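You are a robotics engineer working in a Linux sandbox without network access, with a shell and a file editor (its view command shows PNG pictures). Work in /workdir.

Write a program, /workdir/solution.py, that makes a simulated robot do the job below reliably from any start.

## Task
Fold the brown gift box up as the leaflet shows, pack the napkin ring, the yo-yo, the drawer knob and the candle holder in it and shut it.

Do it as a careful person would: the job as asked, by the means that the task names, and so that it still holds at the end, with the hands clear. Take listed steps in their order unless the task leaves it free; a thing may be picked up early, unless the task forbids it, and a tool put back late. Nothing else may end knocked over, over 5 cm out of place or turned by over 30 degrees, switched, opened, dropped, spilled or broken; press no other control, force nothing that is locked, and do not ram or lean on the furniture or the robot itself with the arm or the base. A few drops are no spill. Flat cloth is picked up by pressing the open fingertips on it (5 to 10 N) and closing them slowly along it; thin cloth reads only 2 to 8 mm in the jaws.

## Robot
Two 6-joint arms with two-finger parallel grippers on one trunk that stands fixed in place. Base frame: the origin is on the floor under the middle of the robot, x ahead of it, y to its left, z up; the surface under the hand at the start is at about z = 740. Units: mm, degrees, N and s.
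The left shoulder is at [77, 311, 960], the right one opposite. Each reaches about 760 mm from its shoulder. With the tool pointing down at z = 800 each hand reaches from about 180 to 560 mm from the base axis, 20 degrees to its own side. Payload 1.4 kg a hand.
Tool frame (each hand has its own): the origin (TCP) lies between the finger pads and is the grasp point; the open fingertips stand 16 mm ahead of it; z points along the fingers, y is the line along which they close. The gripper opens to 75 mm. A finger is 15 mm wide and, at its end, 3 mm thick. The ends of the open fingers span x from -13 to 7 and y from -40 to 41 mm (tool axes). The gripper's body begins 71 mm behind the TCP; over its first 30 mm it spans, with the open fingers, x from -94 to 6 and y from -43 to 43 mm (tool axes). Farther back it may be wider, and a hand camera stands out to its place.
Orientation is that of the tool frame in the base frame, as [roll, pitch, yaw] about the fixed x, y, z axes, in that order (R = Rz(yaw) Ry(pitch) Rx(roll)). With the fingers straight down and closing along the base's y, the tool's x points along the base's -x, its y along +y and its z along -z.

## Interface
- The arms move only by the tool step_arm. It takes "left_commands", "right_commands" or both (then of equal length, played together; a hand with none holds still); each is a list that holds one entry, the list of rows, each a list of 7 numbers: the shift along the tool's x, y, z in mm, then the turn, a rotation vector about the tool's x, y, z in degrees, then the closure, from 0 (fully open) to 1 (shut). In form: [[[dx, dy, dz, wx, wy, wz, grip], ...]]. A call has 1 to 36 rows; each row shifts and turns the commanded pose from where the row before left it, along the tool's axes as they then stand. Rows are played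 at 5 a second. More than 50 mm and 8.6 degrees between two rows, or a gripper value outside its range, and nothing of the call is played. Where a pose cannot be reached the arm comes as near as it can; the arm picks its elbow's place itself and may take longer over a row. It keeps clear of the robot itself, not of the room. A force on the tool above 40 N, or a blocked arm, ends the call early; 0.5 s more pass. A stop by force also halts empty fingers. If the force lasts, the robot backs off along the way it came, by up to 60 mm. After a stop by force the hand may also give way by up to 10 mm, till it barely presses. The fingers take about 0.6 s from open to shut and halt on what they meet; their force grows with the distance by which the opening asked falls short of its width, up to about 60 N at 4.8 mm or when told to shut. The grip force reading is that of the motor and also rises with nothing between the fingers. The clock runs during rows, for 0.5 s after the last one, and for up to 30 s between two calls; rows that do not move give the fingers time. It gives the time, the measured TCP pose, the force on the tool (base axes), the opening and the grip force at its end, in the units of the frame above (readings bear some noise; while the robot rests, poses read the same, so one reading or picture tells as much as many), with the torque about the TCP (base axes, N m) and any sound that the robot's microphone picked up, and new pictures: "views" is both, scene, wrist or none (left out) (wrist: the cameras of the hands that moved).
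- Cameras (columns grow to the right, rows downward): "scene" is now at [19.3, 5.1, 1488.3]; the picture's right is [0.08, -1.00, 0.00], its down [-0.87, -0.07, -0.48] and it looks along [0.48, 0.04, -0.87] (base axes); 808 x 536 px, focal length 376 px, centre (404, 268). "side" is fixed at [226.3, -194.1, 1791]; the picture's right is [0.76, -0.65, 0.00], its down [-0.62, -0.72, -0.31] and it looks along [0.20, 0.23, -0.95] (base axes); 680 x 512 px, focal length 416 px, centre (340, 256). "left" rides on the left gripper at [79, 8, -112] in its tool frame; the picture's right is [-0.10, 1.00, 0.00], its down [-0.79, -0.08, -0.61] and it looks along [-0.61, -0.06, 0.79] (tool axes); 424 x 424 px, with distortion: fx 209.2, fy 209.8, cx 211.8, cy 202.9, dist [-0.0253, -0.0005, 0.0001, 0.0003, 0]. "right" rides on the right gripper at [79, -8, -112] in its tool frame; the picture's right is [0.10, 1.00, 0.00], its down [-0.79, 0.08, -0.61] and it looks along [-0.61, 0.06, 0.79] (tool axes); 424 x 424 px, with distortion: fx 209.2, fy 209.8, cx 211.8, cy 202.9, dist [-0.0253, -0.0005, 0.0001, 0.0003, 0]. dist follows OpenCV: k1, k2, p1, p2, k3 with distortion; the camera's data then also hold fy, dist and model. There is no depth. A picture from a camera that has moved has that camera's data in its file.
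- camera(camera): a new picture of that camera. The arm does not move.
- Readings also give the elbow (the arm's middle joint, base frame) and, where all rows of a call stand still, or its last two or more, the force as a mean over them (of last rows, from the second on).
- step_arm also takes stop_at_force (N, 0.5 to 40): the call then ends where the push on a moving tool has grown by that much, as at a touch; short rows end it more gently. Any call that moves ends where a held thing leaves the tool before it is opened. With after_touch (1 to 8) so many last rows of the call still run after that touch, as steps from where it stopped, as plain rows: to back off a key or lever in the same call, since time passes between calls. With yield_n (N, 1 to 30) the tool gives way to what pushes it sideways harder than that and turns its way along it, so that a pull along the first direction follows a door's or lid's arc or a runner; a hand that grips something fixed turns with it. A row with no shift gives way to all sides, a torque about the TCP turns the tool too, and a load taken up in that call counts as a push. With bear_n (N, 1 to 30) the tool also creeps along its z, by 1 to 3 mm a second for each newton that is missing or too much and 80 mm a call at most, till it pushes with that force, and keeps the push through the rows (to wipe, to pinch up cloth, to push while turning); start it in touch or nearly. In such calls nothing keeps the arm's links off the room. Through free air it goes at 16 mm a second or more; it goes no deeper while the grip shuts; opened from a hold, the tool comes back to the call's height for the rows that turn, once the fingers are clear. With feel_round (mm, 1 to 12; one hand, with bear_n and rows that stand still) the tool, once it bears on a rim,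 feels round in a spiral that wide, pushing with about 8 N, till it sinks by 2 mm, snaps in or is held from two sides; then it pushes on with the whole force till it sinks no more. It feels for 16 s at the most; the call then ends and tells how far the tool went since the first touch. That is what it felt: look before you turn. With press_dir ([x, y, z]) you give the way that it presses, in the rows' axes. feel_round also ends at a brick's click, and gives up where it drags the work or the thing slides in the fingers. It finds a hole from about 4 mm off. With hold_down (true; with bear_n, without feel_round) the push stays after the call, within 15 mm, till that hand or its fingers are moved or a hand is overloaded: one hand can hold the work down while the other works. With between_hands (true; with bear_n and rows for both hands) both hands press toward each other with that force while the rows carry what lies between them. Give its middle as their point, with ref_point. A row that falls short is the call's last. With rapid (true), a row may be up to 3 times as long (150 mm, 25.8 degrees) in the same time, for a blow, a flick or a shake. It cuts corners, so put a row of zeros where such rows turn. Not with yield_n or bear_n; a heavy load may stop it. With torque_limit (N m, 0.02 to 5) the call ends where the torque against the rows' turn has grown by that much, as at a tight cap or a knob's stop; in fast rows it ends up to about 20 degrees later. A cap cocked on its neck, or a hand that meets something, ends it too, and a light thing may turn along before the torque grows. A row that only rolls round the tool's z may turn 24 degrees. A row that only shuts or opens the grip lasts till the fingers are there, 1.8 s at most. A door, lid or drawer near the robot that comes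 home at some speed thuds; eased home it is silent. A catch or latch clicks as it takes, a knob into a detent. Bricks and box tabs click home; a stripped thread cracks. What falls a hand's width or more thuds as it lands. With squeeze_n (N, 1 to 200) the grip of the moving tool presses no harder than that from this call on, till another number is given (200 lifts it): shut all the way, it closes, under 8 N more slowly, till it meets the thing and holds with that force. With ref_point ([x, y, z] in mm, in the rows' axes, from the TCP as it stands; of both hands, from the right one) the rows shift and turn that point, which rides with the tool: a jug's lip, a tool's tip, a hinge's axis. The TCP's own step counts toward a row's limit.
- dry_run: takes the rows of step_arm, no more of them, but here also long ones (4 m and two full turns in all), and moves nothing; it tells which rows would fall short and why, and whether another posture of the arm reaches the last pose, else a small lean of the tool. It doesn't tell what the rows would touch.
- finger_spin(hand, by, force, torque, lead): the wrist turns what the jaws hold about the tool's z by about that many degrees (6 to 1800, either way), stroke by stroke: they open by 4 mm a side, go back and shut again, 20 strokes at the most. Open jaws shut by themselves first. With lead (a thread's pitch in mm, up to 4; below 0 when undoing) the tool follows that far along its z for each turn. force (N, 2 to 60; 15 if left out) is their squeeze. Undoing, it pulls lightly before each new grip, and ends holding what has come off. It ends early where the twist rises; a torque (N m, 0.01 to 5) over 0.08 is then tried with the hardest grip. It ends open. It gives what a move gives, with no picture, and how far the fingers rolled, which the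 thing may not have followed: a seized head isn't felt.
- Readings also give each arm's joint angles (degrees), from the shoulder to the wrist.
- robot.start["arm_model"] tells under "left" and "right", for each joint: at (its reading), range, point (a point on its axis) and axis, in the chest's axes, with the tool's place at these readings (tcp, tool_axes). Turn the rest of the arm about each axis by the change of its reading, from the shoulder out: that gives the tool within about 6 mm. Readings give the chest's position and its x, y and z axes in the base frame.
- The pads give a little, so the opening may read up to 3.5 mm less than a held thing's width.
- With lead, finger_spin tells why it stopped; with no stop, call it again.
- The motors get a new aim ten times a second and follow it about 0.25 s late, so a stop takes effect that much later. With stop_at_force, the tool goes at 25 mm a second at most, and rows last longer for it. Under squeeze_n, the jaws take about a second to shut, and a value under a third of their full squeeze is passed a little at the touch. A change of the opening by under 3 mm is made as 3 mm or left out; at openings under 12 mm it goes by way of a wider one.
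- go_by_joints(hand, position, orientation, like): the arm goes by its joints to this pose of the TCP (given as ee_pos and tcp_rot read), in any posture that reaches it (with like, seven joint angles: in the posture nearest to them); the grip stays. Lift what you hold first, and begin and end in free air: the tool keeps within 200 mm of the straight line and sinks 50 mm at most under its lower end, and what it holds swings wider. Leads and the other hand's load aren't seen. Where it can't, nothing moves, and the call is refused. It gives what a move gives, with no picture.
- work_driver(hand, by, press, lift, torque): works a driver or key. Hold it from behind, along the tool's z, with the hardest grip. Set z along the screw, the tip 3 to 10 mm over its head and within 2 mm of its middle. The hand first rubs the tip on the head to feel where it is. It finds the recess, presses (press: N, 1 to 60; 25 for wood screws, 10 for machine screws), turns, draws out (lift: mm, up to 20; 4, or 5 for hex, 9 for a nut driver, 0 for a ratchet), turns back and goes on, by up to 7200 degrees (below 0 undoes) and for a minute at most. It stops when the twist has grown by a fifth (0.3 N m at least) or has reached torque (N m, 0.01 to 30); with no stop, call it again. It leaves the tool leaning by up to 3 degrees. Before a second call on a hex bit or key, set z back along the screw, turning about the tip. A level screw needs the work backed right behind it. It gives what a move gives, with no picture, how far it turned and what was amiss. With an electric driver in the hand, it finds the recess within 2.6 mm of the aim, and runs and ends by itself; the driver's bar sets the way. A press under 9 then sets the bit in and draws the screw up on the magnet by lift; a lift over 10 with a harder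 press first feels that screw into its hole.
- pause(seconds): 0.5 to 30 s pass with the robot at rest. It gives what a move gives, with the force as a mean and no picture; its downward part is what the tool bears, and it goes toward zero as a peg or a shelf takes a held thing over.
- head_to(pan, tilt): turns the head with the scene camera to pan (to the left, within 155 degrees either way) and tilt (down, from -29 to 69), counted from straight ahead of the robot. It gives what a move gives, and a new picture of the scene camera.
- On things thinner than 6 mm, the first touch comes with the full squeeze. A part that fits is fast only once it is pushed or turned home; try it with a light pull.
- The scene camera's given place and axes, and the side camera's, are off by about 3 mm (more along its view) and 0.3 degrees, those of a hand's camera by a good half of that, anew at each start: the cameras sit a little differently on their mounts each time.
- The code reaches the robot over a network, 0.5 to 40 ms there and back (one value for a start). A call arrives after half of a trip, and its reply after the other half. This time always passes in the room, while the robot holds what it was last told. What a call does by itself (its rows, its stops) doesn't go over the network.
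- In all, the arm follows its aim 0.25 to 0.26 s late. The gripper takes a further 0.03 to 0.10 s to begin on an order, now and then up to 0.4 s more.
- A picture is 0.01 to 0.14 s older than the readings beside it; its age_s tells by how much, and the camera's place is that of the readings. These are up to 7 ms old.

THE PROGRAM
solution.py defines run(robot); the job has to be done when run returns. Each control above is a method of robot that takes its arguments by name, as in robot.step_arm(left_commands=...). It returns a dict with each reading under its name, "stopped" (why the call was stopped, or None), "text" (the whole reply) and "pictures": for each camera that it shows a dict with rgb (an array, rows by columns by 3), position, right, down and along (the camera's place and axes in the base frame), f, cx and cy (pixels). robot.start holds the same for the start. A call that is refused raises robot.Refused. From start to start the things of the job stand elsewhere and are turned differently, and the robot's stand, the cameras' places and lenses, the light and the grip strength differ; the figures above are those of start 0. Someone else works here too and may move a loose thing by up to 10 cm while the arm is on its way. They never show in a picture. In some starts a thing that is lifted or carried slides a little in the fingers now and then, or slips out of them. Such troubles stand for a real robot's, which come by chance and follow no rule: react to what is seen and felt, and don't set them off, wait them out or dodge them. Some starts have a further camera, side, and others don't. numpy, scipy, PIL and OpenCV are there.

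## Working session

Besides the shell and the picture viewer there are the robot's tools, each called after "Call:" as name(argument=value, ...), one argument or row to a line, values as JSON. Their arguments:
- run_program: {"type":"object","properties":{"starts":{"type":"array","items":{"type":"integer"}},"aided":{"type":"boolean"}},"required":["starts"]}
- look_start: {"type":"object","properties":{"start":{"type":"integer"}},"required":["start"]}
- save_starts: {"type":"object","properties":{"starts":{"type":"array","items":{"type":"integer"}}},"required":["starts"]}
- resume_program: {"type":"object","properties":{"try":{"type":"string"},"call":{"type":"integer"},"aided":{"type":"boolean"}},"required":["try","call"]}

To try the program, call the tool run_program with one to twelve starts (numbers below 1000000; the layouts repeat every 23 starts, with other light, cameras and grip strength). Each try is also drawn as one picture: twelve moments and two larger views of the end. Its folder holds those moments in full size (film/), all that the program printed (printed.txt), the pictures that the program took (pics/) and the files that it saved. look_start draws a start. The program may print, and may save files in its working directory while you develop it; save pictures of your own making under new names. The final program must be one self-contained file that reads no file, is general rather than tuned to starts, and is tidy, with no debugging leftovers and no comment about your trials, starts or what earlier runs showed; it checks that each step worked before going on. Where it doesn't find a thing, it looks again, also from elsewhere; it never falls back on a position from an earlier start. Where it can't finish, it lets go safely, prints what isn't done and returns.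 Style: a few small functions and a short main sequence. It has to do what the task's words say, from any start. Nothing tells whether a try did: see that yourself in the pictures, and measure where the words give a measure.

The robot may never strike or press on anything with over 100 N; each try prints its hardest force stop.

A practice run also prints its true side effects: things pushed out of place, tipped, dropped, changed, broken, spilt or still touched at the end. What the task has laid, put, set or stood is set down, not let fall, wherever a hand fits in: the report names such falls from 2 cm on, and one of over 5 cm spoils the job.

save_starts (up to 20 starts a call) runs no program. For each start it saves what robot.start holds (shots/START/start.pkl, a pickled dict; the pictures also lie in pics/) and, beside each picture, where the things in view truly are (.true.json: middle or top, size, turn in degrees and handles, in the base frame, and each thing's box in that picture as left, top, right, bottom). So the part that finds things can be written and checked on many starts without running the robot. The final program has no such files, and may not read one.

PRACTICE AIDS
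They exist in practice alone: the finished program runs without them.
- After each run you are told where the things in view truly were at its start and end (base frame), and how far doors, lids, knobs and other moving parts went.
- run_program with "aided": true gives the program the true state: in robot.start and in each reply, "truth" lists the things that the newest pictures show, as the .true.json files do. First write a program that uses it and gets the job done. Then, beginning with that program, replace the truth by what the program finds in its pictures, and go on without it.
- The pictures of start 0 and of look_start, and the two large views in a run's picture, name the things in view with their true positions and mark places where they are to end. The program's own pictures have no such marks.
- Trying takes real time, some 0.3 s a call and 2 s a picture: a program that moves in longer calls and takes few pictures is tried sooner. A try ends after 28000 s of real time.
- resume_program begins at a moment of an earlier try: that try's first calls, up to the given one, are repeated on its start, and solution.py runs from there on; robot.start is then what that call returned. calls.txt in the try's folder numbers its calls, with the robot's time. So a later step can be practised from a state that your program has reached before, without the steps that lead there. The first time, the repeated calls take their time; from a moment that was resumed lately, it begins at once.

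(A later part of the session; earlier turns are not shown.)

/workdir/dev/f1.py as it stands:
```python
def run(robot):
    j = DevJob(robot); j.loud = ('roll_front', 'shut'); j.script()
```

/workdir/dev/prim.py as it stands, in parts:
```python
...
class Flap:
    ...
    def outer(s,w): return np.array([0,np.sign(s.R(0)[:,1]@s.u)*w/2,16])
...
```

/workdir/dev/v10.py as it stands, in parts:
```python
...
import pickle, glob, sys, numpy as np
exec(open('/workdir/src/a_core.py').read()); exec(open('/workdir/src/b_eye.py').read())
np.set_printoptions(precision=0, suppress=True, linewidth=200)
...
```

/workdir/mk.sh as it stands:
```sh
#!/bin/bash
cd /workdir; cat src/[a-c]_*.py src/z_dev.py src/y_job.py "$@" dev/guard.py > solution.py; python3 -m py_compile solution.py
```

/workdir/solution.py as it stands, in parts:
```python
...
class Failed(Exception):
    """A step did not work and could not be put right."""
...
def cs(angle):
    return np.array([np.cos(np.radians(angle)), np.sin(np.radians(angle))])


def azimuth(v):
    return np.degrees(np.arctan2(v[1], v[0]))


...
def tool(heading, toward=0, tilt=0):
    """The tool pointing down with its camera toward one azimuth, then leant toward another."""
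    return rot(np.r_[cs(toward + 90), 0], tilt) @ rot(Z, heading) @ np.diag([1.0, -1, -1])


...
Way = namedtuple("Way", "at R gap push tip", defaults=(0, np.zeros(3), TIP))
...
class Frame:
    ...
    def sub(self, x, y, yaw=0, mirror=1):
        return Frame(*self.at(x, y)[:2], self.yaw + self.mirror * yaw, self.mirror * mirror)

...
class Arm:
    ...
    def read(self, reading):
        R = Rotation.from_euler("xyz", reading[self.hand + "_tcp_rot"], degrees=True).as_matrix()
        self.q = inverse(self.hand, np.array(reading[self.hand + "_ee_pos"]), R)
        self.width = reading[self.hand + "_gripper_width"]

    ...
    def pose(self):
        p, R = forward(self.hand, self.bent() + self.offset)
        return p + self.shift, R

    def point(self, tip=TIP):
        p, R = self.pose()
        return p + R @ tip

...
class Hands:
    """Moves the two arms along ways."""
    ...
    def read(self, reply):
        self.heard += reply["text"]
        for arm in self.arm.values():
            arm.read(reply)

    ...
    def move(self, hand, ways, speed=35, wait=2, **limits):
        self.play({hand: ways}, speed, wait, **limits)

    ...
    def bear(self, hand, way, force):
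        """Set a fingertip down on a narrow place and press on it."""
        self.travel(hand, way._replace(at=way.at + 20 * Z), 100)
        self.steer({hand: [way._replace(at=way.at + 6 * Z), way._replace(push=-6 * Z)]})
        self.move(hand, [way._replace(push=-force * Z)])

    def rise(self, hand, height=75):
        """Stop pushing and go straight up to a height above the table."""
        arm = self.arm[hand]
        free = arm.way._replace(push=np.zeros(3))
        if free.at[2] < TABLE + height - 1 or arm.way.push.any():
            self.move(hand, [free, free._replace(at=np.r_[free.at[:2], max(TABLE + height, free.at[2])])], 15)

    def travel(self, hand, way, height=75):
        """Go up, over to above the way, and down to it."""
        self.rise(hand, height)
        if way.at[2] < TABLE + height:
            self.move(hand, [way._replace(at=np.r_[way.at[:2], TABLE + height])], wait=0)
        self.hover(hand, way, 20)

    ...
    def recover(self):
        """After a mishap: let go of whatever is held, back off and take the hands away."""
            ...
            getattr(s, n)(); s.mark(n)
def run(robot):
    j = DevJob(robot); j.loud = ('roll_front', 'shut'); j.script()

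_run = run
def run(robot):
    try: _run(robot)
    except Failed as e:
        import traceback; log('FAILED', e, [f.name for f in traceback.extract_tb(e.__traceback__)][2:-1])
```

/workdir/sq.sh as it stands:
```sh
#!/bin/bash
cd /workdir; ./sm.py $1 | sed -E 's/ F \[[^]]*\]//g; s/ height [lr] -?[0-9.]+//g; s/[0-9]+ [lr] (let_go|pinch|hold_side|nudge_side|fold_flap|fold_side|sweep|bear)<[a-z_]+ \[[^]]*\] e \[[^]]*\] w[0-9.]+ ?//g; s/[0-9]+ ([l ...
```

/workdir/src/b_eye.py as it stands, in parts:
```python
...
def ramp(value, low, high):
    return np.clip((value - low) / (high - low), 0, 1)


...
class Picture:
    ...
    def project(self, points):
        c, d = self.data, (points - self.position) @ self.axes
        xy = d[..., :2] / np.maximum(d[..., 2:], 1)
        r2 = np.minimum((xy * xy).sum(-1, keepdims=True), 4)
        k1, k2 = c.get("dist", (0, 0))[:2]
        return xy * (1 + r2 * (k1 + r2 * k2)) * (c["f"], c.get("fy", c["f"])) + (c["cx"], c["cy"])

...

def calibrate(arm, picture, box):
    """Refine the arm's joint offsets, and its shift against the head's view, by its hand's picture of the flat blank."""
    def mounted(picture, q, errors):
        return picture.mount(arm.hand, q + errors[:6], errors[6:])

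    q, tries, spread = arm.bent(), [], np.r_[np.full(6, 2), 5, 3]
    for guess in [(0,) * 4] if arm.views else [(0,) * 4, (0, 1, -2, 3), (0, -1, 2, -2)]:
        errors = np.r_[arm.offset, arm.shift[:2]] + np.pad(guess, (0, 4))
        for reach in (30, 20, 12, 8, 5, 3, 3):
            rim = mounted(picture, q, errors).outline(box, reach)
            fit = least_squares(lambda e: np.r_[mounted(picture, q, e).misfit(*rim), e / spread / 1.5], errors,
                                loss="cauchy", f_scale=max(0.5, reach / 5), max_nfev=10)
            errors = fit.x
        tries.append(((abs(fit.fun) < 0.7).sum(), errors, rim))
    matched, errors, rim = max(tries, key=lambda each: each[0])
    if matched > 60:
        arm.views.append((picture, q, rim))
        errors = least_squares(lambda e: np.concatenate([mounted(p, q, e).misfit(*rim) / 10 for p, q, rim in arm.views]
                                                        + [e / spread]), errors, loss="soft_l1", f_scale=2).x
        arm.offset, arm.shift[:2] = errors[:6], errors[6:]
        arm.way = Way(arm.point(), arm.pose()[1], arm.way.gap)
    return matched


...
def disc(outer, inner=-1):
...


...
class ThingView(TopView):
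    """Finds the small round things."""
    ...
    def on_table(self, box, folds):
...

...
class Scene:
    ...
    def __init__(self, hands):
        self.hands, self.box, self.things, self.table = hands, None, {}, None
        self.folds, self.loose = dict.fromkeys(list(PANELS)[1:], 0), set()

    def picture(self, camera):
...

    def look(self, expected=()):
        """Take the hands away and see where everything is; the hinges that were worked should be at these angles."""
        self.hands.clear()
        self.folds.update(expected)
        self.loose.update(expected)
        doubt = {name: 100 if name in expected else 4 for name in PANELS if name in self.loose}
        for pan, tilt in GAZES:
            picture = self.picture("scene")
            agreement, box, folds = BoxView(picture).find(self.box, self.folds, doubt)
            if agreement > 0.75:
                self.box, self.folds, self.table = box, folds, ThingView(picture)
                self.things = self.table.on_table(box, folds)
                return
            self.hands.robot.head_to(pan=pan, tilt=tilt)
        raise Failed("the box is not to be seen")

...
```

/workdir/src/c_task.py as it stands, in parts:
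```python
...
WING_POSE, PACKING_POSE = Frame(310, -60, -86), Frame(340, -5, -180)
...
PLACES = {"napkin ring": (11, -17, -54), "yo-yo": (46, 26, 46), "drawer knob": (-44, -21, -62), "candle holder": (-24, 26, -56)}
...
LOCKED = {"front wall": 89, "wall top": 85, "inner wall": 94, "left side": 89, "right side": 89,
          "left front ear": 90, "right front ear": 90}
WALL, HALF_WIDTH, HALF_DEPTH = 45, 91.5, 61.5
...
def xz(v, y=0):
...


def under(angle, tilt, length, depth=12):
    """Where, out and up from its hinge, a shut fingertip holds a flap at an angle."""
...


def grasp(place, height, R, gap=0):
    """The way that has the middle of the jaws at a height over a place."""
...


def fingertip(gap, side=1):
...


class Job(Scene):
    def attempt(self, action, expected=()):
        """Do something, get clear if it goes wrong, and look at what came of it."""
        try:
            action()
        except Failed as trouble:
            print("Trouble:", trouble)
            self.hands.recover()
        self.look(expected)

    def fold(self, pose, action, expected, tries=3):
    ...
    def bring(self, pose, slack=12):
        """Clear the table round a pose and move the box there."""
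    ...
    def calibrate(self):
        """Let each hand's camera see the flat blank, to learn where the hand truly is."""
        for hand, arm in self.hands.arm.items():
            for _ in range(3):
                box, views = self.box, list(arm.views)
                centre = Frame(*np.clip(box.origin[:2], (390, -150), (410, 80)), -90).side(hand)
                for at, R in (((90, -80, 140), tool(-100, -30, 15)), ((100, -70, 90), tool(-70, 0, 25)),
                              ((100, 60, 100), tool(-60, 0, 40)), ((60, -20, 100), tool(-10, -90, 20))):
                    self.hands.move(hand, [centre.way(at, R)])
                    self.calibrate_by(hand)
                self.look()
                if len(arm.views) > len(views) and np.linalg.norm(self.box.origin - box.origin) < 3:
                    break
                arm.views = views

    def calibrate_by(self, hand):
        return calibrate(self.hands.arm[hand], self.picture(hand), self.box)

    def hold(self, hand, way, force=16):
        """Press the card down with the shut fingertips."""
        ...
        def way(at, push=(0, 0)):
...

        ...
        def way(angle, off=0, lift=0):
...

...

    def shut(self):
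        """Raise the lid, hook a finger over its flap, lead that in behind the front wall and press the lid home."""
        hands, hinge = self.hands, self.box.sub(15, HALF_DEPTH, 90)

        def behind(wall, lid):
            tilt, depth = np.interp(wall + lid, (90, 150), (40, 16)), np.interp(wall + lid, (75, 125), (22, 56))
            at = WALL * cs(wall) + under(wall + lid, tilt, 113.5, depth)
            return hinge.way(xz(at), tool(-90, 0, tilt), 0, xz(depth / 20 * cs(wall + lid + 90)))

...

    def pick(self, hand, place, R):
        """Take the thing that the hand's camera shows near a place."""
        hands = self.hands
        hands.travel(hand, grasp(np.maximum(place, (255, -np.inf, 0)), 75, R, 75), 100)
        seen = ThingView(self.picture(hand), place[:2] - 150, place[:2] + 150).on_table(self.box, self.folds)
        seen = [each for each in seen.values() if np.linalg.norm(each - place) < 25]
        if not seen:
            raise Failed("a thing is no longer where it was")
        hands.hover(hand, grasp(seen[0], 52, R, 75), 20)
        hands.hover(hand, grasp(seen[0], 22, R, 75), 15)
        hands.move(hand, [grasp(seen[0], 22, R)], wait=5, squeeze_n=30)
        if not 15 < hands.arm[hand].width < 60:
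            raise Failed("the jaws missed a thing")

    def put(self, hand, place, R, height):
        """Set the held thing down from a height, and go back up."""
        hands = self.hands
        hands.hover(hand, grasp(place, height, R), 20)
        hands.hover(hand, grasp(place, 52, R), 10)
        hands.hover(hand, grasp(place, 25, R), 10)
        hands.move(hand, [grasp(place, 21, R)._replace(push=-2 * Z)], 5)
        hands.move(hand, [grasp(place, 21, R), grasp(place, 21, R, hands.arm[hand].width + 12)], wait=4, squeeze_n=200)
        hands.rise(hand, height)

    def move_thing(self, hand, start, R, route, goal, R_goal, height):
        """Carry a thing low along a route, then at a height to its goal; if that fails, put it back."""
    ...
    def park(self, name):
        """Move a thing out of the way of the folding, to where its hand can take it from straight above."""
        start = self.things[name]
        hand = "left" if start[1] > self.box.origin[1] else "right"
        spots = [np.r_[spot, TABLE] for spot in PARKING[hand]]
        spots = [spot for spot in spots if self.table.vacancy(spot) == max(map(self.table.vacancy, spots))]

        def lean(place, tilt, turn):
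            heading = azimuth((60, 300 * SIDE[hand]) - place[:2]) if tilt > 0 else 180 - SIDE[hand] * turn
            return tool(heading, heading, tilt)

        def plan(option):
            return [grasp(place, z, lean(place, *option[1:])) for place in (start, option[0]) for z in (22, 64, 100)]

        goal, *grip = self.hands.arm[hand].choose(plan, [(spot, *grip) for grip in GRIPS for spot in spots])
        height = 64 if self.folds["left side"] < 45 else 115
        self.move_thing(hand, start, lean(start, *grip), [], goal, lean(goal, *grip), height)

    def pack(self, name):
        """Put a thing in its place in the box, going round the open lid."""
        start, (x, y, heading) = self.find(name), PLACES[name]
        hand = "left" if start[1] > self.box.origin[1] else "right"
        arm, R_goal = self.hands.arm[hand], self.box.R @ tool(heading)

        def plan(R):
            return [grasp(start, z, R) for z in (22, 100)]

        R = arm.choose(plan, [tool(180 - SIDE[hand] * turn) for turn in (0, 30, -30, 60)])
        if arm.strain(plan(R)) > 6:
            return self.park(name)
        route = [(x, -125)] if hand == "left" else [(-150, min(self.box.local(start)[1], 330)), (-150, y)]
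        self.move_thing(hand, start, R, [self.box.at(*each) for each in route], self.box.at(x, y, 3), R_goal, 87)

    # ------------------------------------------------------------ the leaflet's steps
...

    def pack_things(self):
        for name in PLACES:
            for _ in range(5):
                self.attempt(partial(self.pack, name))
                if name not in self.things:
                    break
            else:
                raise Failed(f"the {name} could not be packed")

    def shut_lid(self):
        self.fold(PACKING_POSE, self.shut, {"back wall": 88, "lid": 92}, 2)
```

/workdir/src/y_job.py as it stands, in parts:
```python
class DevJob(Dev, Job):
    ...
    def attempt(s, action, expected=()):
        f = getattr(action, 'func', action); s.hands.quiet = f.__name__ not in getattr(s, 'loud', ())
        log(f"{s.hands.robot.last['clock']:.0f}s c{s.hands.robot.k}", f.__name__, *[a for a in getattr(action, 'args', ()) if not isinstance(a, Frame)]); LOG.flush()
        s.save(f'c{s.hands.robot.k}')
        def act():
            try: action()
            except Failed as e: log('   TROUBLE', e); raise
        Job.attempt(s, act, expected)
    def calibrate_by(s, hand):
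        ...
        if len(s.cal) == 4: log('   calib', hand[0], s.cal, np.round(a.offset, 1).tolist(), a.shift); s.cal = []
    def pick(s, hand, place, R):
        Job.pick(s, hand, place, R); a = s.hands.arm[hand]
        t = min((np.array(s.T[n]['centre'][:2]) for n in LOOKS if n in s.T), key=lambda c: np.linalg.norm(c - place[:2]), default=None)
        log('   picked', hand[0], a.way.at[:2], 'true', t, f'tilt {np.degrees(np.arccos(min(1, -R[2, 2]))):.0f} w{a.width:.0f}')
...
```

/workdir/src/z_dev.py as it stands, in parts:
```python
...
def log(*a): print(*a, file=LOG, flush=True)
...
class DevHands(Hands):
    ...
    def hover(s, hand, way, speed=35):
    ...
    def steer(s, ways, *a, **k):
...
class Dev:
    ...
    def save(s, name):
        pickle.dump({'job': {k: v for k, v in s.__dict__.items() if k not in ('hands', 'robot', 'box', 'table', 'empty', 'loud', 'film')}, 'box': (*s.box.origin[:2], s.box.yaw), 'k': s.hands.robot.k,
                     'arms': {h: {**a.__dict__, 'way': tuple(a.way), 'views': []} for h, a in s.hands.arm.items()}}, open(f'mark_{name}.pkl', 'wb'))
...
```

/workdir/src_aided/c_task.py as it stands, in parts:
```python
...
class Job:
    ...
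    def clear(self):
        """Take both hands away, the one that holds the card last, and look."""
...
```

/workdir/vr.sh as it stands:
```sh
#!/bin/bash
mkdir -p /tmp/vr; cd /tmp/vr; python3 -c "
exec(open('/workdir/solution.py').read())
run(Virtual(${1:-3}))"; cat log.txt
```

```bash
cd /workdir && cp -r src /tmp/src_095 && python3 - <<'E'
p='src/b_eye.py'; s=open(p).read()
s=s.replace("def calibrate(arm, picture, box):","def refine(arm, picture, box):")
s=s.replace("""        arm.way = Way(arm.point(), arm.pose()[1], arm.way.gap)
    return matched
""","""        arm.way = Way(arm.point(), arm.pose()[1], arm.way.gap)
""")
s=s.replace("self.hands, self.box, self.things, self.table = hands, None, {}, None","self.hands, self.box, self.things, self.view, self.table = hands, None, {}, None, None")
s=s.replace("self.box, self.folds, self.table = box, folds, ThingView(picture)","self.box, self.folds, self.view, self.table = box, folds, picture, ThingView(picture)")
s=s.rstrip('\n')+'''

    def edges_inside(self):
        """How sharply the colour changes over the box's floor, one pixel a millimetre."""
        x, y = np.meshgrid(np.arange(-90, 91), np.arange(-60, 61))
        pixels = self.view.project(self.box.origin + np.dstack([x, y, np.full(x.shape, 20)]) @ self.box.R.T)
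        inside = cv2.remap(self.view.colour, pixels.astype("f4") - 0.5, None, cv2.INTER_LINEAR)
        return np.linalg.norm(np.dstack(np.gradient(inside, axis=(0, 1))), axis=2)

    def newcomer(self, before):
        """Where in the box a thing lies that was not among the edges seen before, if there is one."""
        new = ramp(self.edges_inside() - cv2.dilate(before, np.ones((5, 5))), 0, 0.06) ** 2
        score = cv2.filter2D(new, -1, disc(27) + disc(27, 22) / 3, borderType=cv2.BORDER_CONSTANT)
        if score.max() > 0.2:
            return np.argwhere(score > 0.9 * score.max()).mean(0)[::-1] - (90, 60)
'''
open(p,'w').write(s)

p='src/c_task.py'; s=open(p).read()
s=s.replace('''        """Do something, get clear if it goes wrong, and look at what came of it."""
        try:
            action()
        except Failed as trouble:
            print("Trouble:", trouble)
            self.hands.recover()
        self.look(expected)
''','''        """Do something, get clear if it goes wrong, and look at what came of it. Tells whether it ran through."""
        smooth = True
        try:
            action()
        except Failed as trouble:
            print("Trouble:", trouble)
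            smooth = False
            self.hands.recover()
        self.look(expected)
        return smooth
''')
s=s.replace("self.calibrate_by(hand)\n","refine(arm, self.picture(hand), box)\n")
s=s.replace('''    def calibrate_by(self, hand):
        return calibrate(self.hands.arm[hand], self.picture(hand), self.box)

''','')
a=s.index("    def shut(self):"); b=s.index("    def put(self")
s=s[:a]+'''    def raise_lid(self):
        """Lift the lid from behind, the back wall first, till it leans over the box."""
        hinge = self.box.sub(15, HALF_DEPTH, 90)

        def behind(wall, lid):
            tilt, depth = np.interp(wall + lid, (90, 150), (40, 16)), np.interp(wall + lid, (75, 125), (22, 56))
            at = WALL * cs(wall) + under(wall + lid, tilt, 113.5, depth)
            return hinge.way(xz(at), tool(-90, 0, tilt), 0, xz(depth / 20 * cs(wall + lid + 90)))

        self.hands.travel("right", hinge.way((185, 0, 14), tool(-90, 0, 40)), 130)
        self.hands.move("right", [hinge.way((165, 0, 12), tool(-90, 0, 40))], 10)
        self.hands.move("right", [behind(a, a / 5) for a in range(20, 91, 5)], 10)
        self.hands.move("right", [behind(90, a) for a in range(20, 61, 5)], 5)

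    def on_lid(self, lid, span, push=(0, 0)):
        """One fingertip is on the lid's middle, the other is so far ahead along it and so deep under its face."""
        gap, at = np.hypot(*span), (1, WALL + 1.5) + 61 * cs(lid + 90) + 1.5 * cs(lid)
        R = tool(-90, 0, 90 - lid - azimuth(span))
        return self.box.sub(15, HALF_DEPTH, 90).way(xz(at), R, gap, xz(push), fingertip(gap, -1))

    def tuck_flap(self):
        """Hook the leading finger over the lid's flap and lead that in behind the front wall."""
        def hooked(lid, flap):
            push = (flap - 52) / 12 * cs(lid - 77) + cs(lid + 193)
            return self.on_lid(lid, (52.5, 1.5) + 26 * cs(flap) + 1.5 * cs(flap - 90), push)

        self.hands.move("right", [self.on_lid(57, gap * cs(10), (-1, -1)) for gap in range(15, 73, 8)], 5)
        self.hands.move("right", [hooked(57, a) for a in range(52, 100, 10)], 5)
        self.hands.steer({"right": [hooked(a, 112) for a in (58, 64, 70, 75)]}, 3)
        unhook = [self.on_lid(75 + 5 * u, (46 + 28 * u, 26 - 20 * u), (0, -2 - 2 * u)) for u in np.linspace(0, 1, 6)]
        self.hands.move("right", unhook, 4)

    def shut(self):
        """Tuck the lid's flap in, unless it is in already, while the left hand holds the box; then press the lid home."""
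        hands, anchor = self.hands, self.box.way((-18, -54, 50), tool(0, -85, 62))
        if self.folds["lid"] < 70:
            hands.bear("left", anchor, 20)
            self.raise_lid()
            self.tuck_flap()
            hands.move("left", [anchor, anchor._replace(at=self.box.at(-18, -95, 58))], 8)
        else:
            hands.travel("right", self.on_lid(70, (74, -10)), 130)
        hands.steer({"right": [self.on_lid(a, (74, -10), (0, -3)) for a in (86, 92)]})
        hands.rise("right", 100)

    def sight(self, hand, place, R):
        """Where exactly the hand's camera shows the thing that should be at a place on the table."""
        self.hands.travel(hand, grasp(np.maximum(place, (255, -np.inf, 0)), 75, R, 75), 100)
        seen = ThingView(self.picture(hand), place[:2] - 150, place[:2] + 150).on_table(self.box, self.folds)
        for each in seen.values():
            if np.linalg.norm(each - place) < 25:
                return each
        raise Failed("a thing is no longer where it was")

    def pick(self, hand, place, R):
        hands = self.hands
        hands.hover(hand, grasp(place, 52, R, 75), 20)
        hands.hover(hand, grasp(place, 22, R, 75), 15)
        hands.move(hand, [grasp(place, 22, R)], wait=5, squeeze_n=30)
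        if not 15 < hands.arm[hand].width < 60:
            raise Failed("the jaws missed a thing")

'''+s[b:]
s=s.replace("self.move_thing(hand, start, lean(start, *grip), [], goal, lean(goal, *grip), height)",
 "R = lean(start, *grip)\n        self.move_thing(hand, self.sight(hand, start, R), R, [], goal, lean(goal, *grip), height)")
s=s.replace('''        self.move_thing(hand, start, R, [self.box.at(*each) for each in route], self.box.at(x, y, 3), R_goal, 87)
''','''        route = [self.box.at(*each) for each in route]
        self.move_thing(hand, self.sight(hand, start, R), R, route, self.box.at(x, y, 3), R_goal, 87)

    def repack(self, name, found):
        """Move a thing that has fallen into the box to its place there."""
        (x, y, heading), names = PLACES[name], list(PLACES)
        packed = [PLACES[each][:2] for each in names[:names.index(name)]]

        def clearance(turn):
            tips = found + np.outer((-40, 40), cs(turn + 90))
            return min([((HALF_WIDTH, HALF_DEPTH) - abs(tips)).min(),
                        *(np.linalg.norm(tips - other, axis=1).min() - 24 for other in packed)])

        turn = max(range(-90, 90, 10), key=clearance)
        hand, start, R = "left" if turn < 0 else "right", self.box.at(*found, 3), self.box.R @ tool(turn)
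        self.hands.travel(hand, grasp(start, 87, R, 75), 110)
        self.move_thing(hand, start, R, [], self.box.at(x, y, 3), self.box.R @ tool(heading), 87)
''')
a=s.index("    def pack_things(self):")
s=s[:a]+'''    def pack_things(self):
        for name, place in PLACES.items():
            before, found = self.edges_inside(), None
            for _ in range(6):
                smooth = self.attempt(partial(self.pack, name) if found is None else partial(self.repack, name, found))
                found = None if name in self.things else self.newcomer(before)
                if found is not None and np.linalg.norm(found - place[:2]) < (25 if smooth else 10):
                    break
            if found is None:
                raise Failed(f"the {name} could not be packed")

    def shut_lid(self):
        for _ in range(4):
            self.attempt(self.shut, {"back wall": 88, "lid": 92})
            if self.folds["back wall"] + self.folds["lid"] > 173:
                return
            self.bring(PACKING_POSE, 45)
        raise Failed("the lid would not stay shut")
'''
open(p,'w').write(s)

open('src/d_run.py','w').write('''

def run(robot):
    job = Job(Hands(robot))
    steps = {"laying the blank out": job.lay_out,
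             "raising the sides": job.raise_sides,
             "turning the ears in": job.turn_ears_in,
             "locking the front wall": job.lock_front,
             "folding the lid's wings and flap": job.fold_lid,
             "packing the things": job.pack_things,
             "shutting the lid": job.shut_lid}
    for done, step in enumerate(steps.values()):
        try:
            step()
        except (Failed, robot.Refused) as trouble:
            with suppress(Failed, robot.Refused):
                job.hands.recover()
            print(f"Stopped: {trouble}. Not done: {', '.join(list(steps)[done:])}.")
            return
    print("The box is folded, packed and shut.")
''')

p='src/y_job.py'; s=open(p).read()
s=s.replace("        Job.attempt(s, act, expected)","        return Job.attempt(s, act, expected)")
a=s.index("    def calibrate_by"); b=s.index("    def pick(")
s=s[:a]+'''    def calibrate(s):
        Job.calibrate(s)
        for h, a in s.hands.arm.items(): log('   calib', h[0], [len(v[2][0]) for v in a.views[-4:]], np.round(a.offset, 1).tolist(), a.shift)
    def newcomer(s, before):
        f = Job.newcomer(s, before); log('   in', f); return f
'''+s[b:]
open(p,'w').write(s)
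p='src/z_dev.py'; s=open(p).read()
s=s.replace("'table', 'empty'","'table', 'view', 'empty'")
open(p,'w').write(s)
E
cat > fin.sh <<'E'
#!/bin/bash
cd /workdir; cat src/[a-d]_*.py > solution.py; python3 -m py_compile solution.py
E
chmod +x fin.sh
cat > dev/f5.py <<'E'
def run(robot):
    j = DevJob(robot); H = j.hands; j.box = PACKING_POSE; j.folds.update(LOCKED)
    for n in PLACES:
        for f in ((0,0),(50,-25),(-50,30),(-55,-25),(55,30)):
            log(n, f); j.repack(n, np.array(f)); H.clear()
    for lid in (0, 80): j.folds['lid'] = lid; log('shut'); j.shut(); H.clear()
    log(H.worst)
E
sed -i 's/^    def pick(s, hand, place, R):/    def pick(s, hand, place, R):\n        if s.hands.virtual: return s.hands.hover(hand, grasp(place, 22, R, 75))/' src/y_job.py
./mk.sh dev/f5.py; ./vr.sh 13 | cut -c1-110 | head -50
```

```text
napkin ring (0, 0)
napkin ring (50, -25)
napkin ring (-50, 30)
napkin ring (-55, -25)
napkin ring (55, 30)
yo-yo (0, 0)
yo-yo (50, -25)
yo-yo (-50, 30)
yo-yo (-55, -25)
yo-yo (55, 30)
drawer knob (0, 0)
drawer knob (50, -25)
drawer knob (-50, 30)
drawer knob (-55, -25)
drawer knob (55, 30)
candle holder (0, 0)
candle holder (50, -25)
candle holder (-50, 30)
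candle holder (-55, -25)
candle holder (55, 30)
shut
!! r steer<steer room 10 arms -9 leaf 188 [325. -11. 809.] [48. 53. 65. 70. 97. 49.]
!! r steer<steer room 8 arms -18 leaf 180 [325.  -9. 804.] [ 50.  59.  56.  77. 100.  51.]
!! r tuck_flap<shut room 10 arms -18 leaf 181 [325.  -9. 804.] [ 50.  59.  57.  76. 100.  51.]
!! l shut<run room 10 arms -0 leaf 109 [358.  49. 790.] [ 15.  39. 128. -20.  34.  33.]
shut
[  6. -18.  99.]
```

```bash
cd /workdir && python3 - <<'E'
p='src/c_task.py'; s=open(p).read()
s=s.replace("tool(0, -85, 62)","tool(0, -85, 66)").replace("(1, WALL + 1.5) + 61 * cs","(1, WALL + 1.5) + 59 * cs").replace("(52.5, 1.5) + 26 * cs(flap)","(54.5, 1.5) + 26 * cs(flap)").replace("(46 + 28 * u, 26 - 20 * u)","(48 + 26 * u, 26 - 20 * u)")
open(p,'w').write(s)
E
./mk.sh dev/f5.py; ./vr.sh 13 | cut -c1-110 | tail -7; ./mk.sh dev/f1.py
```

```text
candle holder (55, 30)
shut
!! r steer<steer room 10 arms 0 leaf 189 [325. -13. 808.] [48. 52. 67. 68. 96. 48.]
!! r steer<steer room 10 arms -11 leaf 181 [325. -11. 803.] [49. 58. 59. 75. 99. 50.]
!! r tuck_flap<shut room 10 arms -11 leaf 181 [325. -11. 803.] [49. 57. 60. 74. 99. 50.]
shut
[  6. -11.  99.]
```

Call:
run_program(
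  starts=[12,13,14,15],
  aided=true,
)

```text
start 12: the program ran to its end; ended at 1193 s after 609 calls; force stops 0; side effects: none; picture: runs/096_start12/film.png
truly, at the start (base frame, mm): brown gift box middle [280.0, 52.0, 741.0], turned -119.0 degrees; napkin ring middle [295.0, 262.0, 754.0], turned -172.0 degrees; brown gift box inside top [281.0, 51.0, 743.0], turned -119.0 degrees; yo-yo middle [206.0, 269.0, 754.0], turned 16.0 degrees; drawer knob middle [192.0, -165.0, 753.0], turned -90.0 degrees; candle holder middle [376.0, -268.0, 753.0], turned 165.0 degrees; brown gift box right back ear middle [298.0, -89.0, 741.0], turned to 0.0 degrees (shut 90.0, open 0.0); brown gift box left side middle [335.0, 151.0, 741.0], turned to 0.0 degrees (shut 90.0, open 0.0); brown gift box right lid wing middle [375.0, -120.0, 741.0], turned to 0.0 degrees (shut 90.0, open 0.0); brown gift box left back ear middle [408.0, 111.0, 741.0], turned to 0.0 degrees (shut 90.0, open 0.0); brown gift box left front ear middle [259.0, 193.0, 741.0], turned to -0.0 degrees (shut 90.0, open 0.0); brown gift box right side middle [225.0, -48.0, 741.0], turned to 0.0 degrees (shut 90.0, open 0.0); brown gift box back wall middle [354.0, 11.0, 741.0], turned to -0.0 degrees (shut 90.0, open 0.0); brown gift box lid middle [423.0, -28.0, 741.0], turned to -0.0 degrees (shut 90.0, open 0.0); brown gift box left lid wing middle [475.0, 61.0, 741.0], turned to 0.0 degrees (shut 90.0, open 0.0); brown gift box front wall middle [206.0, 92.0, 741.0], turned to -0.0 degrees (shut 90.0, open 0.0)
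truly, at the end (base frame, mm): brown gift box middle [336.0, -8.0, 741.0], turned -180.0 degrees; napkin ring middle [323.0, 15.0, 757.0], turned 134.0 degrees; brown gift box inside top [336.0, -9.0, 743.0], turned -180.0 degrees; yo-yo middle [288.0, -29.0, 757.0], turned 59.0 degrees; drawer knob middle [379.0, 10.0, 756.0], turned -151.0 degrees; candle holder middle [360.0, -40.0, 756.0], turned 112.0 degrees; brown gift box back wall middle [336.0, -70.0, 764.0], turned to 87.0 degrees (shut 90.0, open 0.0); brown gift box right back ear middle [270.0, -67.0, 764.0], turned to 89.3 degrees (shut 90.0, open 0.0); brown gift box wall top middle [336.0, 51.0, 787.0], turned to 82.6 degrees (shut 90.0, open 0.0); brown gift box front wall middle [336.0, 54.0, 764.0], turned to 89.4 degrees (shut 90.0, open 0.0); brown gift box inner wall middle [336.0, 47.0, 765.0], turned to 96.4 degrees (shut 90.0, open 0.0); brown gift box left back ear middle [403.0, -66.0, 764.0], turned to 89.3 degrees (shut 90.0, open 0.0); brown gift box lid flap middle [336.0, 43.0, 774.0], turned to 88.7 degrees (shut 90.0, open 0.0); brown gift box left front ear middle [399.0, 51.0, 765.0], turned to 89.6 degrees (shut 90.0, open 0.0); box leaflet middle [719.0, 371.0, 873.0], turned -79.0 degrees; brown gift box lid middle [336.0, -15.0, 789.0], turned to 90.3 degrees (shut 90.0, open 0.0)
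truly, parts that move: brown gift box right back ear turns from 90 (shut) to 0 (open) degrees: 0 at the start, -16.2 to 168 on the way, 89.3 at the end; brown gift box left side turns from 90 (shut) to 0 (open) degrees: 0 at the start, -0.1 to 142.3 on the way, 89 at the end; brown gift box right lid wing turns from 90 (shut) to 0 (open) degrees: 0 at the start, 0 to 172 on the way, 97.3 at the end; brown gift box left back ear turns from 90 (shut) to 0 (open) degrees: 0 at the start, -17.2 to 167.1 on the way, 89.3 at the end; brown gift box left front ear turns from 90 (shut) to 0 (open) degrees: -0 at the start, -17.2 to 164.1 on the way, 89.6 at the end; brown gift box right side turns from 90 (shut) to 0 (open) degrees: 0 at the start, -0.1 to 142 on the way, 88.8 at the end; brown gift box back wall turns from 90 (shut) to 0 (open) degrees: -0 at the start, -0.3 to 90.6 on the way, 87 at the end; brown gift box lid turns from 90 (shut) to 0 (open) degrees: -0 at the start, -0.3 to 90.3 on the way, 90.3 at the end

start 13: the program ran to its end; ended at 1055 s after 529 calls; force stops 0; side effects: none; picture: runs/096_start13/film.png
truly, at the start (base frame, mm): brown gift box middle [426.0, -241.0, 741.0], turned 86.0 degrees; napkin ring middle [550.0, -31.0, 754.0], turned 88.0 degrees; brown gift box inside top [425.0, -241.0, 743.0], turned 86.0 degrees; yo-yo middle [536.0, 98.0, 754.0], turned 177.0 degrees; drawer knob middle [673.0, -316.0, 753.0], turned 163.0 degrees; candle holder middle [380.0, -446.0, 753.0], turned -84.0 degrees; brown gift box left lid wing middle [253.0, -331.0, 741.0], turned to 0.0 degrees (shut 90.0, open 0.0); brown gift box left back ear middle [334.0, -348.0, 741.0], turned to 0.0 degrees (shut 90.0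, open 0.0); brown gift box lid middle [264.0, -228.0, 741.0], turned to -0.0 degrees (shut 90.0, open 0.0); brown gift box back wall middle [342.0, -234.0, 741.0], turned to -0.0 degrees (shut 90.0, open 0.0); brown gift box left side middle [418.0, -355.0, 741.0], turned to 0.0 degrees (shut 90.0, open 0.0); brown gift box lid flap middle [189.0, -223.0, 741.0], turned to -0.0 degrees (shut 90.0, open 0.0); brown gift box right lid wing middle [269.0, -125.0, 741.0], turned to 0.0 degrees (shut 90.0, open 0.0); brown gift box left front ear middle [504.0, -361.0, 741.0], turned to -0.0 degrees (shut 90.0, open 0.0); brown gift box right back ear middle [352.0, -121.0, 741.0], turned to 0.0 degrees (shut 90.0, open 0.0); brown gift box front wall middle [510.0, -247.0, 741.0], turned to -0.0 degrees (shut 90.0, open 0.0)
truly, at the end (base frame, mm): brown gift box middle [308.0, -67.0, 741.0], turned -86.0 degrees; napkin ring middle [434.0, 286.0, 754.0], turned 120.0 degrees; brown gift box inside top [310.0, -67.0, 743.0], turned -86.0 degrees; yo-yo middle [341.0, 287.0, 754.0], turned -163.0 degrees; drawer knob middle [510.0, -462.0, 753.0], turned 146.0 degrees; candle holder middle [380.0, -446.0, 753.0], turned -84.0 degrees; brown gift box right side middle [314.0, -158.0, 764.0], turned to 89.0 degrees (shut 90.0, open 0.0); brown gift box right front ear middle [254.0, -133.0, 765.0], turned to 89.6 degrees (shut 90.0, open 0.0); brown gift box right back ear middle [372.0, -129.0, 764.0], turned to 87.3 degrees (shut 90.0, open 0.0); brown gift box right lid wing middle [471.0, -151.0, 786.0], turned to 63.0 degrees (shut 90.0, open 0.0); brown gift box wall top middle [250.0, -70.0, 787.0], turned to 87.1 degrees (shut 90.0, open 0.0); brown gift box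 inner wall middle [254.0, -70.0, 765.0], turned to 92.0 degrees (shut 90.0, open 0.0); brown gift box front wall middle [246.0, -70.0, 764.0], turned to 89.3 degrees (shut 90.0, open 0.0); brown gift box back wall middle [391.0, -61.0, 748.0], turned to 17.1 degrees (shut 90.0, open 0.0); brown gift box left side middle [302.0, 25.0, 764.0], turned to 89.0 degrees (shut 90.0, open 0.0); brown gift box lid middle [467.0, -57.0, 771.0], turned to 0.0 degrees (shut 90.0, open 0.0)
truly, parts that move: brown gift box left lid wing turns from 90 (shut) to 0 (open) degrees: 0 at the start, 0 to 172 on the way, 99.7 at the end; brown gift box left back ear turns from 90 (shut) to 0 (open) degrees: 0 at the start, -17 to 164.5 on the way, 80 at the end; brown gift box lid turns from 90 (shut) to 0 (open) degrees: -0 at the start, -1.1 to 0.9 on the way, 0 at the end; brown gift box back wall turns from 90 (shut) to 0 (open) degrees: -0 at the start, -0.2 to 29.3 on the way, 17.1 at the end; brown gift box left side turns from 90 (shut) to 0 (open) degrees: 0 at the start, -0.1 to 142.4 on the way, 89 at the end; brown gift box lid flap turns from 90 (shut) to 0 (open) degrees: -0 at the start, -0 to 0.1 on the way, 0.1 at the end; brown gift box right lid wing turns from 90 (shut) to 0 (open) degrees: 0 at the start, 0 to 108.9 on the way, 63 at the end; brown gift box left front ear turns from 90 (shut) to 0 (open) degrees: -0 at the start, -17.1 to 160.4 on the way, 89.6 at the end

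start 14: the program ran to its end; ended at 904 s after 460 calls; force stops 0; side effects: none; picture: runs/096_start14/film.png
truly, at the start (base frame, mm): brown gift box middle [387.0, -31.0, 741.0], turned -119.0 degrees; napkin ring middle [293.0, -229.0, 754.0], turned -51.0 degrees; brown gift box inside top [389.0, -32.0, 743.0], turned -119.0 degrees; yo-yo middle [253.0, 168.0, 754.0], turned -18.0 degrees; drawer knob middle [326.0, -345.0, 753.0], turned 6.0 degrees; candle holder middle [450.0, -303.0, 753.0], turned 127.0 degrees; brown gift box inner wall middle [269.0, 35.0, 741.0], turned to 0.0 degrees (shut 90.0, open 0.0); brown gift box wall top middle [291.0, 23.0, 741.0], turned to -0.0 degrees (shut 90.0, open 0.0); brown gift box front wall middle [314.0, 10.0, 741.0], turned to -0.0 degrees (shut 90.0, open 0.0); brown gift box right back ear middle [405.0, -171.0, 741.0], turned to 0.0 degrees (shut 90.0, open 0.0); brown gift box right side middle [332.0, -130.0, 741.0], turned to 0.0 degrees (shut 90.0, open 0.0); brown gift box right front ear middle [256.0, -88.0, 741.0], turned to -0.0 degrees (shut 90.0, open 0.0); brown gift box left front ear middle [367.0, 111.0, 741.0], turned to -0.0 degrees (shut 90.0, open 0.0); brown gift box right lid wing middle [482.0, -202.0, 741.0], turned to 0.0 degrees (shut 90.0, open 0.0); brown gift box left side middle [443.0, 69.0, 741.0], turned to 0.0 degrees (shut 90.0, open 0.0); brown gift box back wall middle [461.0, -72.0, 741.0], turned to -0.0 degrees (shut 90.0, open 0.0)
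truly, at the end (base frame, mm): brown gift box middle [307.0, -61.0, 741.0], turned -87.0 degrees; napkin ring middle [347.0, -443.0, 754.0], turned -52.0 degrees; brown gift box inside top [308.0, -61.0, 743.0], turned -87.0 degrees; yo-yo middle [426.0, 286.0, 754.0], turned -17.0 degrees; drawer knob middle [273.0, -445.0, 753.0], turned 6.0 degrees; candle holder middle [430.0, -448.0, 753.0], turned 122.0 degrees; brown gift box right side middle [312.0, -153.0, 764.0], turned to 89.1 degrees (shut 90.0, open 0.0); brown gift box right front ear middle [252.0, -127.0, 764.0], turned to 89.6 degrees (shut 90.0, open 0.0); brown gift box right back ear middle [369.0, -124.0, 764.0], turned to 88.5 degrees (shut 90.0, open 0.0); brown gift box right lid wing middle [474.0, -155.0, 773.0], turned to 1.3 degrees (shut 90.0, open 0.0); brown gift box wall top middle [248.0, -64.0, 787.0], turned to 88.4 degrees (shut 90.0, open 0.0); brown gift box inner wall middle [252.0, -64.0, 765.0], turned to 90.7 degrees (shut 90.0, open 0.0); brown gift box front wall middle [245.0, -64.0, 764.0], turned to 89.3 degrees (shut 90.0, open 0.0); brown gift box back wall middle [390.0, -56.0, 748.0], turned to 17.1 degrees (shut 90.0, open 0.0); brown gift box left side middle [301.0, 31.0, 764.0], turned to 89.1 degrees (shut 90.0, open 0.0); brown gift box lid middle [465.0, -52.0, 771.0], turned to 0.0 degrees (shut 90.0, open 0.0)
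truly, parts that move: brown gift box inner wall turns from 90 (shut) to 0 (open) degrees: 0 at the start, 0 to 108.5 on the way, 90.7 at the end; brown gift box wall top turns from 90 (shut) to 0 (open) degrees: -0 at the start, -0 to 97.1 on the way, 88.4 at the end; brown gift box front wall turns from 90 (shut) to 0 (open) degrees: -0 at the start, -0 to 89.9 on the way, 89.3 at the end; brown gift box right back ear turns from 90 (shut) to 0 (open) degrees: 0 at the start, -14.8 to 168.2 on the way, 88.5 at the end; brown gift box right side turns from 90 (shut) to 0 (open) degrees: 0 at the start, -0.1 to 141.6 on the way, 89.1 at the end; brown gift box right front ear turns from 90 (shut) to 0 (open) degrees: -0 at the start, -14.9 to 162.7 on the way, 89.6 at the end; brown gift box left front ear turns from 90 (shut) to 0 (open) degrees: -0 at the start, -9.1 to 160.8 on the way, 89.6 at the end; brown gift box right lid wing turns from 90 (shut) to 0 (open) degrees: 0 at the start, 0 to 1.5 on the way, 1.3 at the end

start 15: the program ran to its end; ended at 1112 s after 586 calls; force stops 0; side effects: none; picture: runs/096_start15/film.png
truly, at the start (base frame, mm): brown gift box middle [348.0, -73.0, 741.0], turned -58.0 degrees; napkin ring middle [460.0, 213.0, 754.0], turned 16.0 degrees; brown gift box inside top [349.0, -72.0, 743.0], turned -58.0 degrees; yo-yo middle [300.0, 140.0, 754.0], turned -84.0 degrees; drawer knob middle [253.0, -382.0, 753.0], turned -121.0 degrees; candle holder middle [321.0, -287.0, 753.0], turned -94.0 degrees; brown gift box left side middle [287.0, 24.0, 741.0], turned to 0.0 degrees (shut 90.0, open 0.0); brown gift box left front ear middle [214.0, -22.0, 741.0], turned to -0.0 degrees (shut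 90.0, open 0.0); brown gift box left back ear middle [358.0, 68.0, 741.0], turned to 0.0 degrees (shut 90.0, open 0.0); brown gift box right front ear middle [335.0, -215.0, 741.0], turned to -0.0 degrees (shut 90.0, open 0.0); brown gift box right side middle [408.0, -169.0, 741.0], turned to 0.0 degrees (shut 90.0, open 0.0); brown gift box front wall middle [276.0, -117.0, 741.0], turned to -0.0 degrees (shut 90.0, open 0.0); brown gift box wall top middle [254.0, -131.0, 741.0], turned to -0.0 degrees (shut 90.0, open 0.0); brown gift box back wall middle [419.0, -28.0, 741.0], turned to -0.0 degrees (shut 90.0, open 0.0); brown gift box inner wall middle [233.0, -144.0, 741.0], turned to -0.0 degrees (shut 90.0, open 0.0); brown gift box left lid wing middle [434.0, 103.0, 741.0], turned to 0.0 degrees (shut 90.0, open 0.0)
truly, at the end (base frame, mm): brown gift box middle [338.0, -6.0, 741.0], turned -179.0 degrees; napkin ring middle [326.0, 14.0, 757.0], turned -37.0 degrees; brown gift box inside top [338.0, -7.0, 743.0], turned -179.0 degrees; yo-yo middle [288.0, -30.0, 757.0], turned -36.0 degrees; drawer knob middle [378.0, 11.0, 756.0], turned 175.0 degrees; candle holder middle [359.0, -34.0, 756.0], turned -151.0 degrees; box leaflet middle [674.0, 338.0, 873.0], turned -81.0 degrees; brown gift box back wall middle [339.0, -68.0, 764.0], turned to 87.0 degrees (shut 90.0, open 0.0); brown gift box wall top middle [338.0, 53.0, 787.0], turned to 87.8 degrees (shut 90.0, open 0.0); brown gift box right back ear middle [273.0, -65.0, 764.0], turned to 89.3 degrees (shut 90.0, open 0.0); brown gift box front wall middle [337.0, 56.0, 764.0], turned to 89.3 degrees (shut 90.0, open 0.0); brown gift box right front ear middle [274.0, 52.0, 764.0], turned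 to 89.6 degrees (shut 90.0, open 0.0); brown gift box inner wall middle [338.0, 49.0, 765.0], turned to 91.3 degrees (shut 90.0, open 0.0); brown gift box lid flap middle [338.0, 45.0, 773.0], turned to 88.5 degrees (shut 90.0, open 0.0); brown gift box left back ear middle [405.0, -63.0, 764.0], turned to 89.3 degrees (shut 90.0, open 0.0); brown gift box left front ear middle [401.0, 54.0, 764.0], turned to 89.6 degrees (shut 90.0, open 0.0)
truly, parts that move: brown gift box left side turns from 90 (shut) to 0 (open) degrees: 0 at the start, -0.1 to 141.9 on the way, 89.4 at the end; brown gift box left front ear turns from 90 (shut) to 0 (open) degrees: -0 at the start, -15.9 to 160.7 on the way, 89.6 at the end; brown gift box left back ear turns from 90 (shut) to 0 (open) degrees: 0 at the start, -15.9 to 167 on the way, 89.3 at the end; brown gift box right front ear turns from 90 (shut) to 0 (open) degrees: -0 at the start, -14 to 160.3 on the way, 89.6 at the end; brown gift box right side turns from 90 (shut) to 0 (open) degrees: 0 at the start, -0.1 to 141.2 on the way, 89 at the end; brown gift box front wall turns from 90 (shut) to 0 (open) degrees: -0 at the start, -0 to 90.5 on the way, 89.3 at the end; brown gift box wall top turns from 90 (shut) to 0 (open) degrees: -0 at the start, -0.3 to 87.8 on the way, 87.8 at the end; brown gift box back wall turns from 90 (shut) to 0 (open) degrees: -0 at the start, -0.2 to 90.6 on the way, 87 at the end
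```

```bash
cd /workdir && ./sq.sh
```

```text
096_start12 #0 (4.4 0.8 -0.0)(4.4 0.8 -0.0) | c32 park knob tilt 20 w34 | c52 park candle w33 | c73 slide | c92 slide | c131 cr_side L #31 LS=11 | c147 cr_side R #32 RS=15/12 | c163 side L #33 LS=83 | c190 side R #34 RS=82/81 | c216 ears L #35 LS=71 LBE=87 LFE=91 | c236 ears R #36 RS=70/67 RBE=88/90 RFE=89/86 | c256 cr_end 1 #37 BW=19/19 | c268 carry | c279 cr_end -1 #39 FW=21/22 | c291 roll_front l[-56 -150 8]e[-1 -8 -4] l[-57 -54 84]e[-2 2 -1] l[-57 -37 16]e[-2 -3 -7] w52.5 st le[0 -0 4]p[0 0 -3] l[-55 -41 13]e[-0 -1 3] w25.0 l[-55 -49 13]e[0 5 3] w9.0 l[-54 -52 14]e[0 0 1] w9.0 st re[-0 -0 -1]p[-0 1 -4] click l[-55 -52 13]e[-0 0 1] w16.0 #40 FW=88/89 | c334 carry | c345 wing L #42 LW=49 | c373 wing L #43 LW=93 | c402 wing R #44 RW=102/99 | c430 carry | c442 lid_flap #46 F=65/59 | c467 pack ring w42 in [14 -22] | c488 pack yo-yo tilt 20 w49 | c509 pack yo-yo w49 in [46 22] | c530 pack knob w34 in [-45 -16] | c550 pack candle w33 in [-19 32] | c571 shut st le[1 -0 -5]p[-1 0 -2] r[20 225 12]e[5 -1 0] r[16 44 111]e[1 -0 -2] r[18 9 79]e[3 -5 -0] r[13 14 78]e[-2 0 -1] w70.5 r[14 13 78]e[-1 -0 -2] w62.0 st re[-2 -2 -1]p[1 6 -0] r[18 10 50]e[3 5 -8] w74.2 l[-18 -96 54]e[0 -1 -4] st re[-0 -0 1]p[1 1 -0] #57 BW=91/87 LID=90/90 F=67/89 

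096_start13 #0 (0.0 -0.7 -0.3) | c24 park knob tilt 40 w34 | c46 park ring tilt 30 w42 | c68 park yo-yo tilt 20 w50 hover error l [2 11 2] | c90 slide | c106 slide | c125 slide | c144 slide | c183 cr_side L #31 LS=7 | c199 cr_side R #32 RS=15/12 | c215 side L #33 LS=81 | c241 side R #34 RS=78/78 | c267 ears L #35 LS=73 LBE=85 LFE=89/86 | c287 ears R #36 RS=69/67 RBE=88/88 RFE=90/87 | c307 cr_end 1 #37 BW=17/19 | c319 carry | c330 cr_end -1 #39 FW=23/23 | c342 roll_front l[-52 -147 9]e[3 -6 -3] l[-53 -55 84]e[2 1 -0] l[-55 -25 27]e[0 9 4] w52.6 TEXT ['steer', 'steer'] ['stopped in row 4 (left hand): the held thing left the tool; the commanded pose is now the measured one'] st le[2 4 -2]p[-2 -2 -6] l[-54 -38 5]e[1 3 -5] w26.2 l[-55 -52 5]e[-0 2 -5] w8.6 l[-54 -54 6]e[1 1 0] w8.6 st re[-1 0 -3]p[-0 2 -4] click l[-52 -53 6]e[3 3 0] w15.4 #40 FW=89/89 | c387 carry | c398 wing L #42 LW=90 | c427 wing R #43 RW=59/60 | c456 wing R #44 RW=64/63 | c500 wing R #45 RW=64/63 FAILED the right wing would not fold ['script', 'fold_lid'] 

096_start14 #0 (0.8 0.2 0.0) | c24 park candle w33 | c45 park ring w42 | c67 park yo-yo tilt 10 w50 | c89 park knob w34 | c111 slide | c150 cr_side L #30 LS=14 | c166 cr_side R #31 RS=15/11 | c182 side L #32 LS=80 | c209 side R #33 RS=80/80 | c235 ears L #34 LS=67 LBE=88 LFE=89/85 | c255 ears R #35 RS=67/66 RBE=85/90 RFE=90/86 | c275 cr_end 1 #36 BW=19/19 | c287 carry | c298 cr_end -1 #38 FW=22/23 | c310 roll_front l[-55 -146 10]e[0 -4 -2] l[-55 -52 85]e[0 4 1] l[-55 -31 23]e[-0 3 -1] w52.4 st le[2 1 3]p[-1 -0 -4] l[-54 -40 12]e[1 0 2] w24.8 l[-56 -48 11]e[-1 5 1] w9.3 l[-55 -50 13]e[1 3 2] w9.3 st re[-2 2 -4]p[0 0 -0] click l[-56 -51 12]e[-0 1 0] w15.8 #39 FW=89/89 | c356 carry | c367 wing L #41 LW=60 | c397 wing L #42 LW=66 | c429 wing L #43 LW=65 FAILED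 the left wing would not fold ['script', 'fold_lid'] 

096_start15 #0 (2.8 0.2 0.3) | c24 park ring w42 | c46 park candle w33 | c67 park knob tilt 20 w34 | c88 park yo-yo w49 | c110 slide | c149 cr_side L #30 LS=11 | c165 cr_side R #31 RS=16/11 | c181 side L #32 LS=80 | c207 side R #33 RS=79/80 | c233 ears L #34 LS=68 LBE=85 LFE=88/85 | c253 ears R #35 RS=66/66 RBE=88/91 RFE=86/84 | c273 cr_end 1 #36 BW=22/19 | c285 carry | c296 cr_end -1 #38 FW=21/22 | c307 roll_front l[-53 -152 7]e[2 -10 -5] l[-53 -53 85]e[2 2 1] l[-54 -33 18]e[1 1 -5] w52.5 st le[4 -4 7]p[-2 2 -5] l[-51 -44 15]e[4 -4 5] w25.0 l[-50 -46 15]e[5 7 5] w9.8 l[-48 -48 17]e[2 2 2] w9.8 st re[-1 1 -0]p[0 1 -4] l[-48 -51 15]e[2 -0 1] w15.7 click l[-48 -51 15]e[2 -1 1] w15.8 #39 FW=88/89 | c350 carry | c361 wing L #41 LW=91 | c389 wing R #42 RW=103/100 | c418 carry | c430 lid_flap #44 F=56/57 | c455 pack ring w42 in [13 -18] | c476 pack yo-yo w49 in [50 26] | c497 pack knob w34 in [-42 -15] | c517 pack candle w33 in [-16 30] | c538 shut st le[-3 0 -6]p[-1 -1 -2] r[18 226 10]e[3 -1 -2] r[15 44 111]e[-0 1 -2] r[16 13 77]e[1 -1 -2] r[12 14 78]e[-3 -0 -2] w71.0 r[12 13 78]e[-3 -1 -2] w61.4 st re[-3 -2 -1]p[2 7 -0] r[17 12 54]e[2 8 -4] w74.7 l[-18 -93 57]e[-0 2 -1] st re[-0 -1 1]p[1 1 -1] #53 BW=88/87 LID=97 F=58/88 
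```

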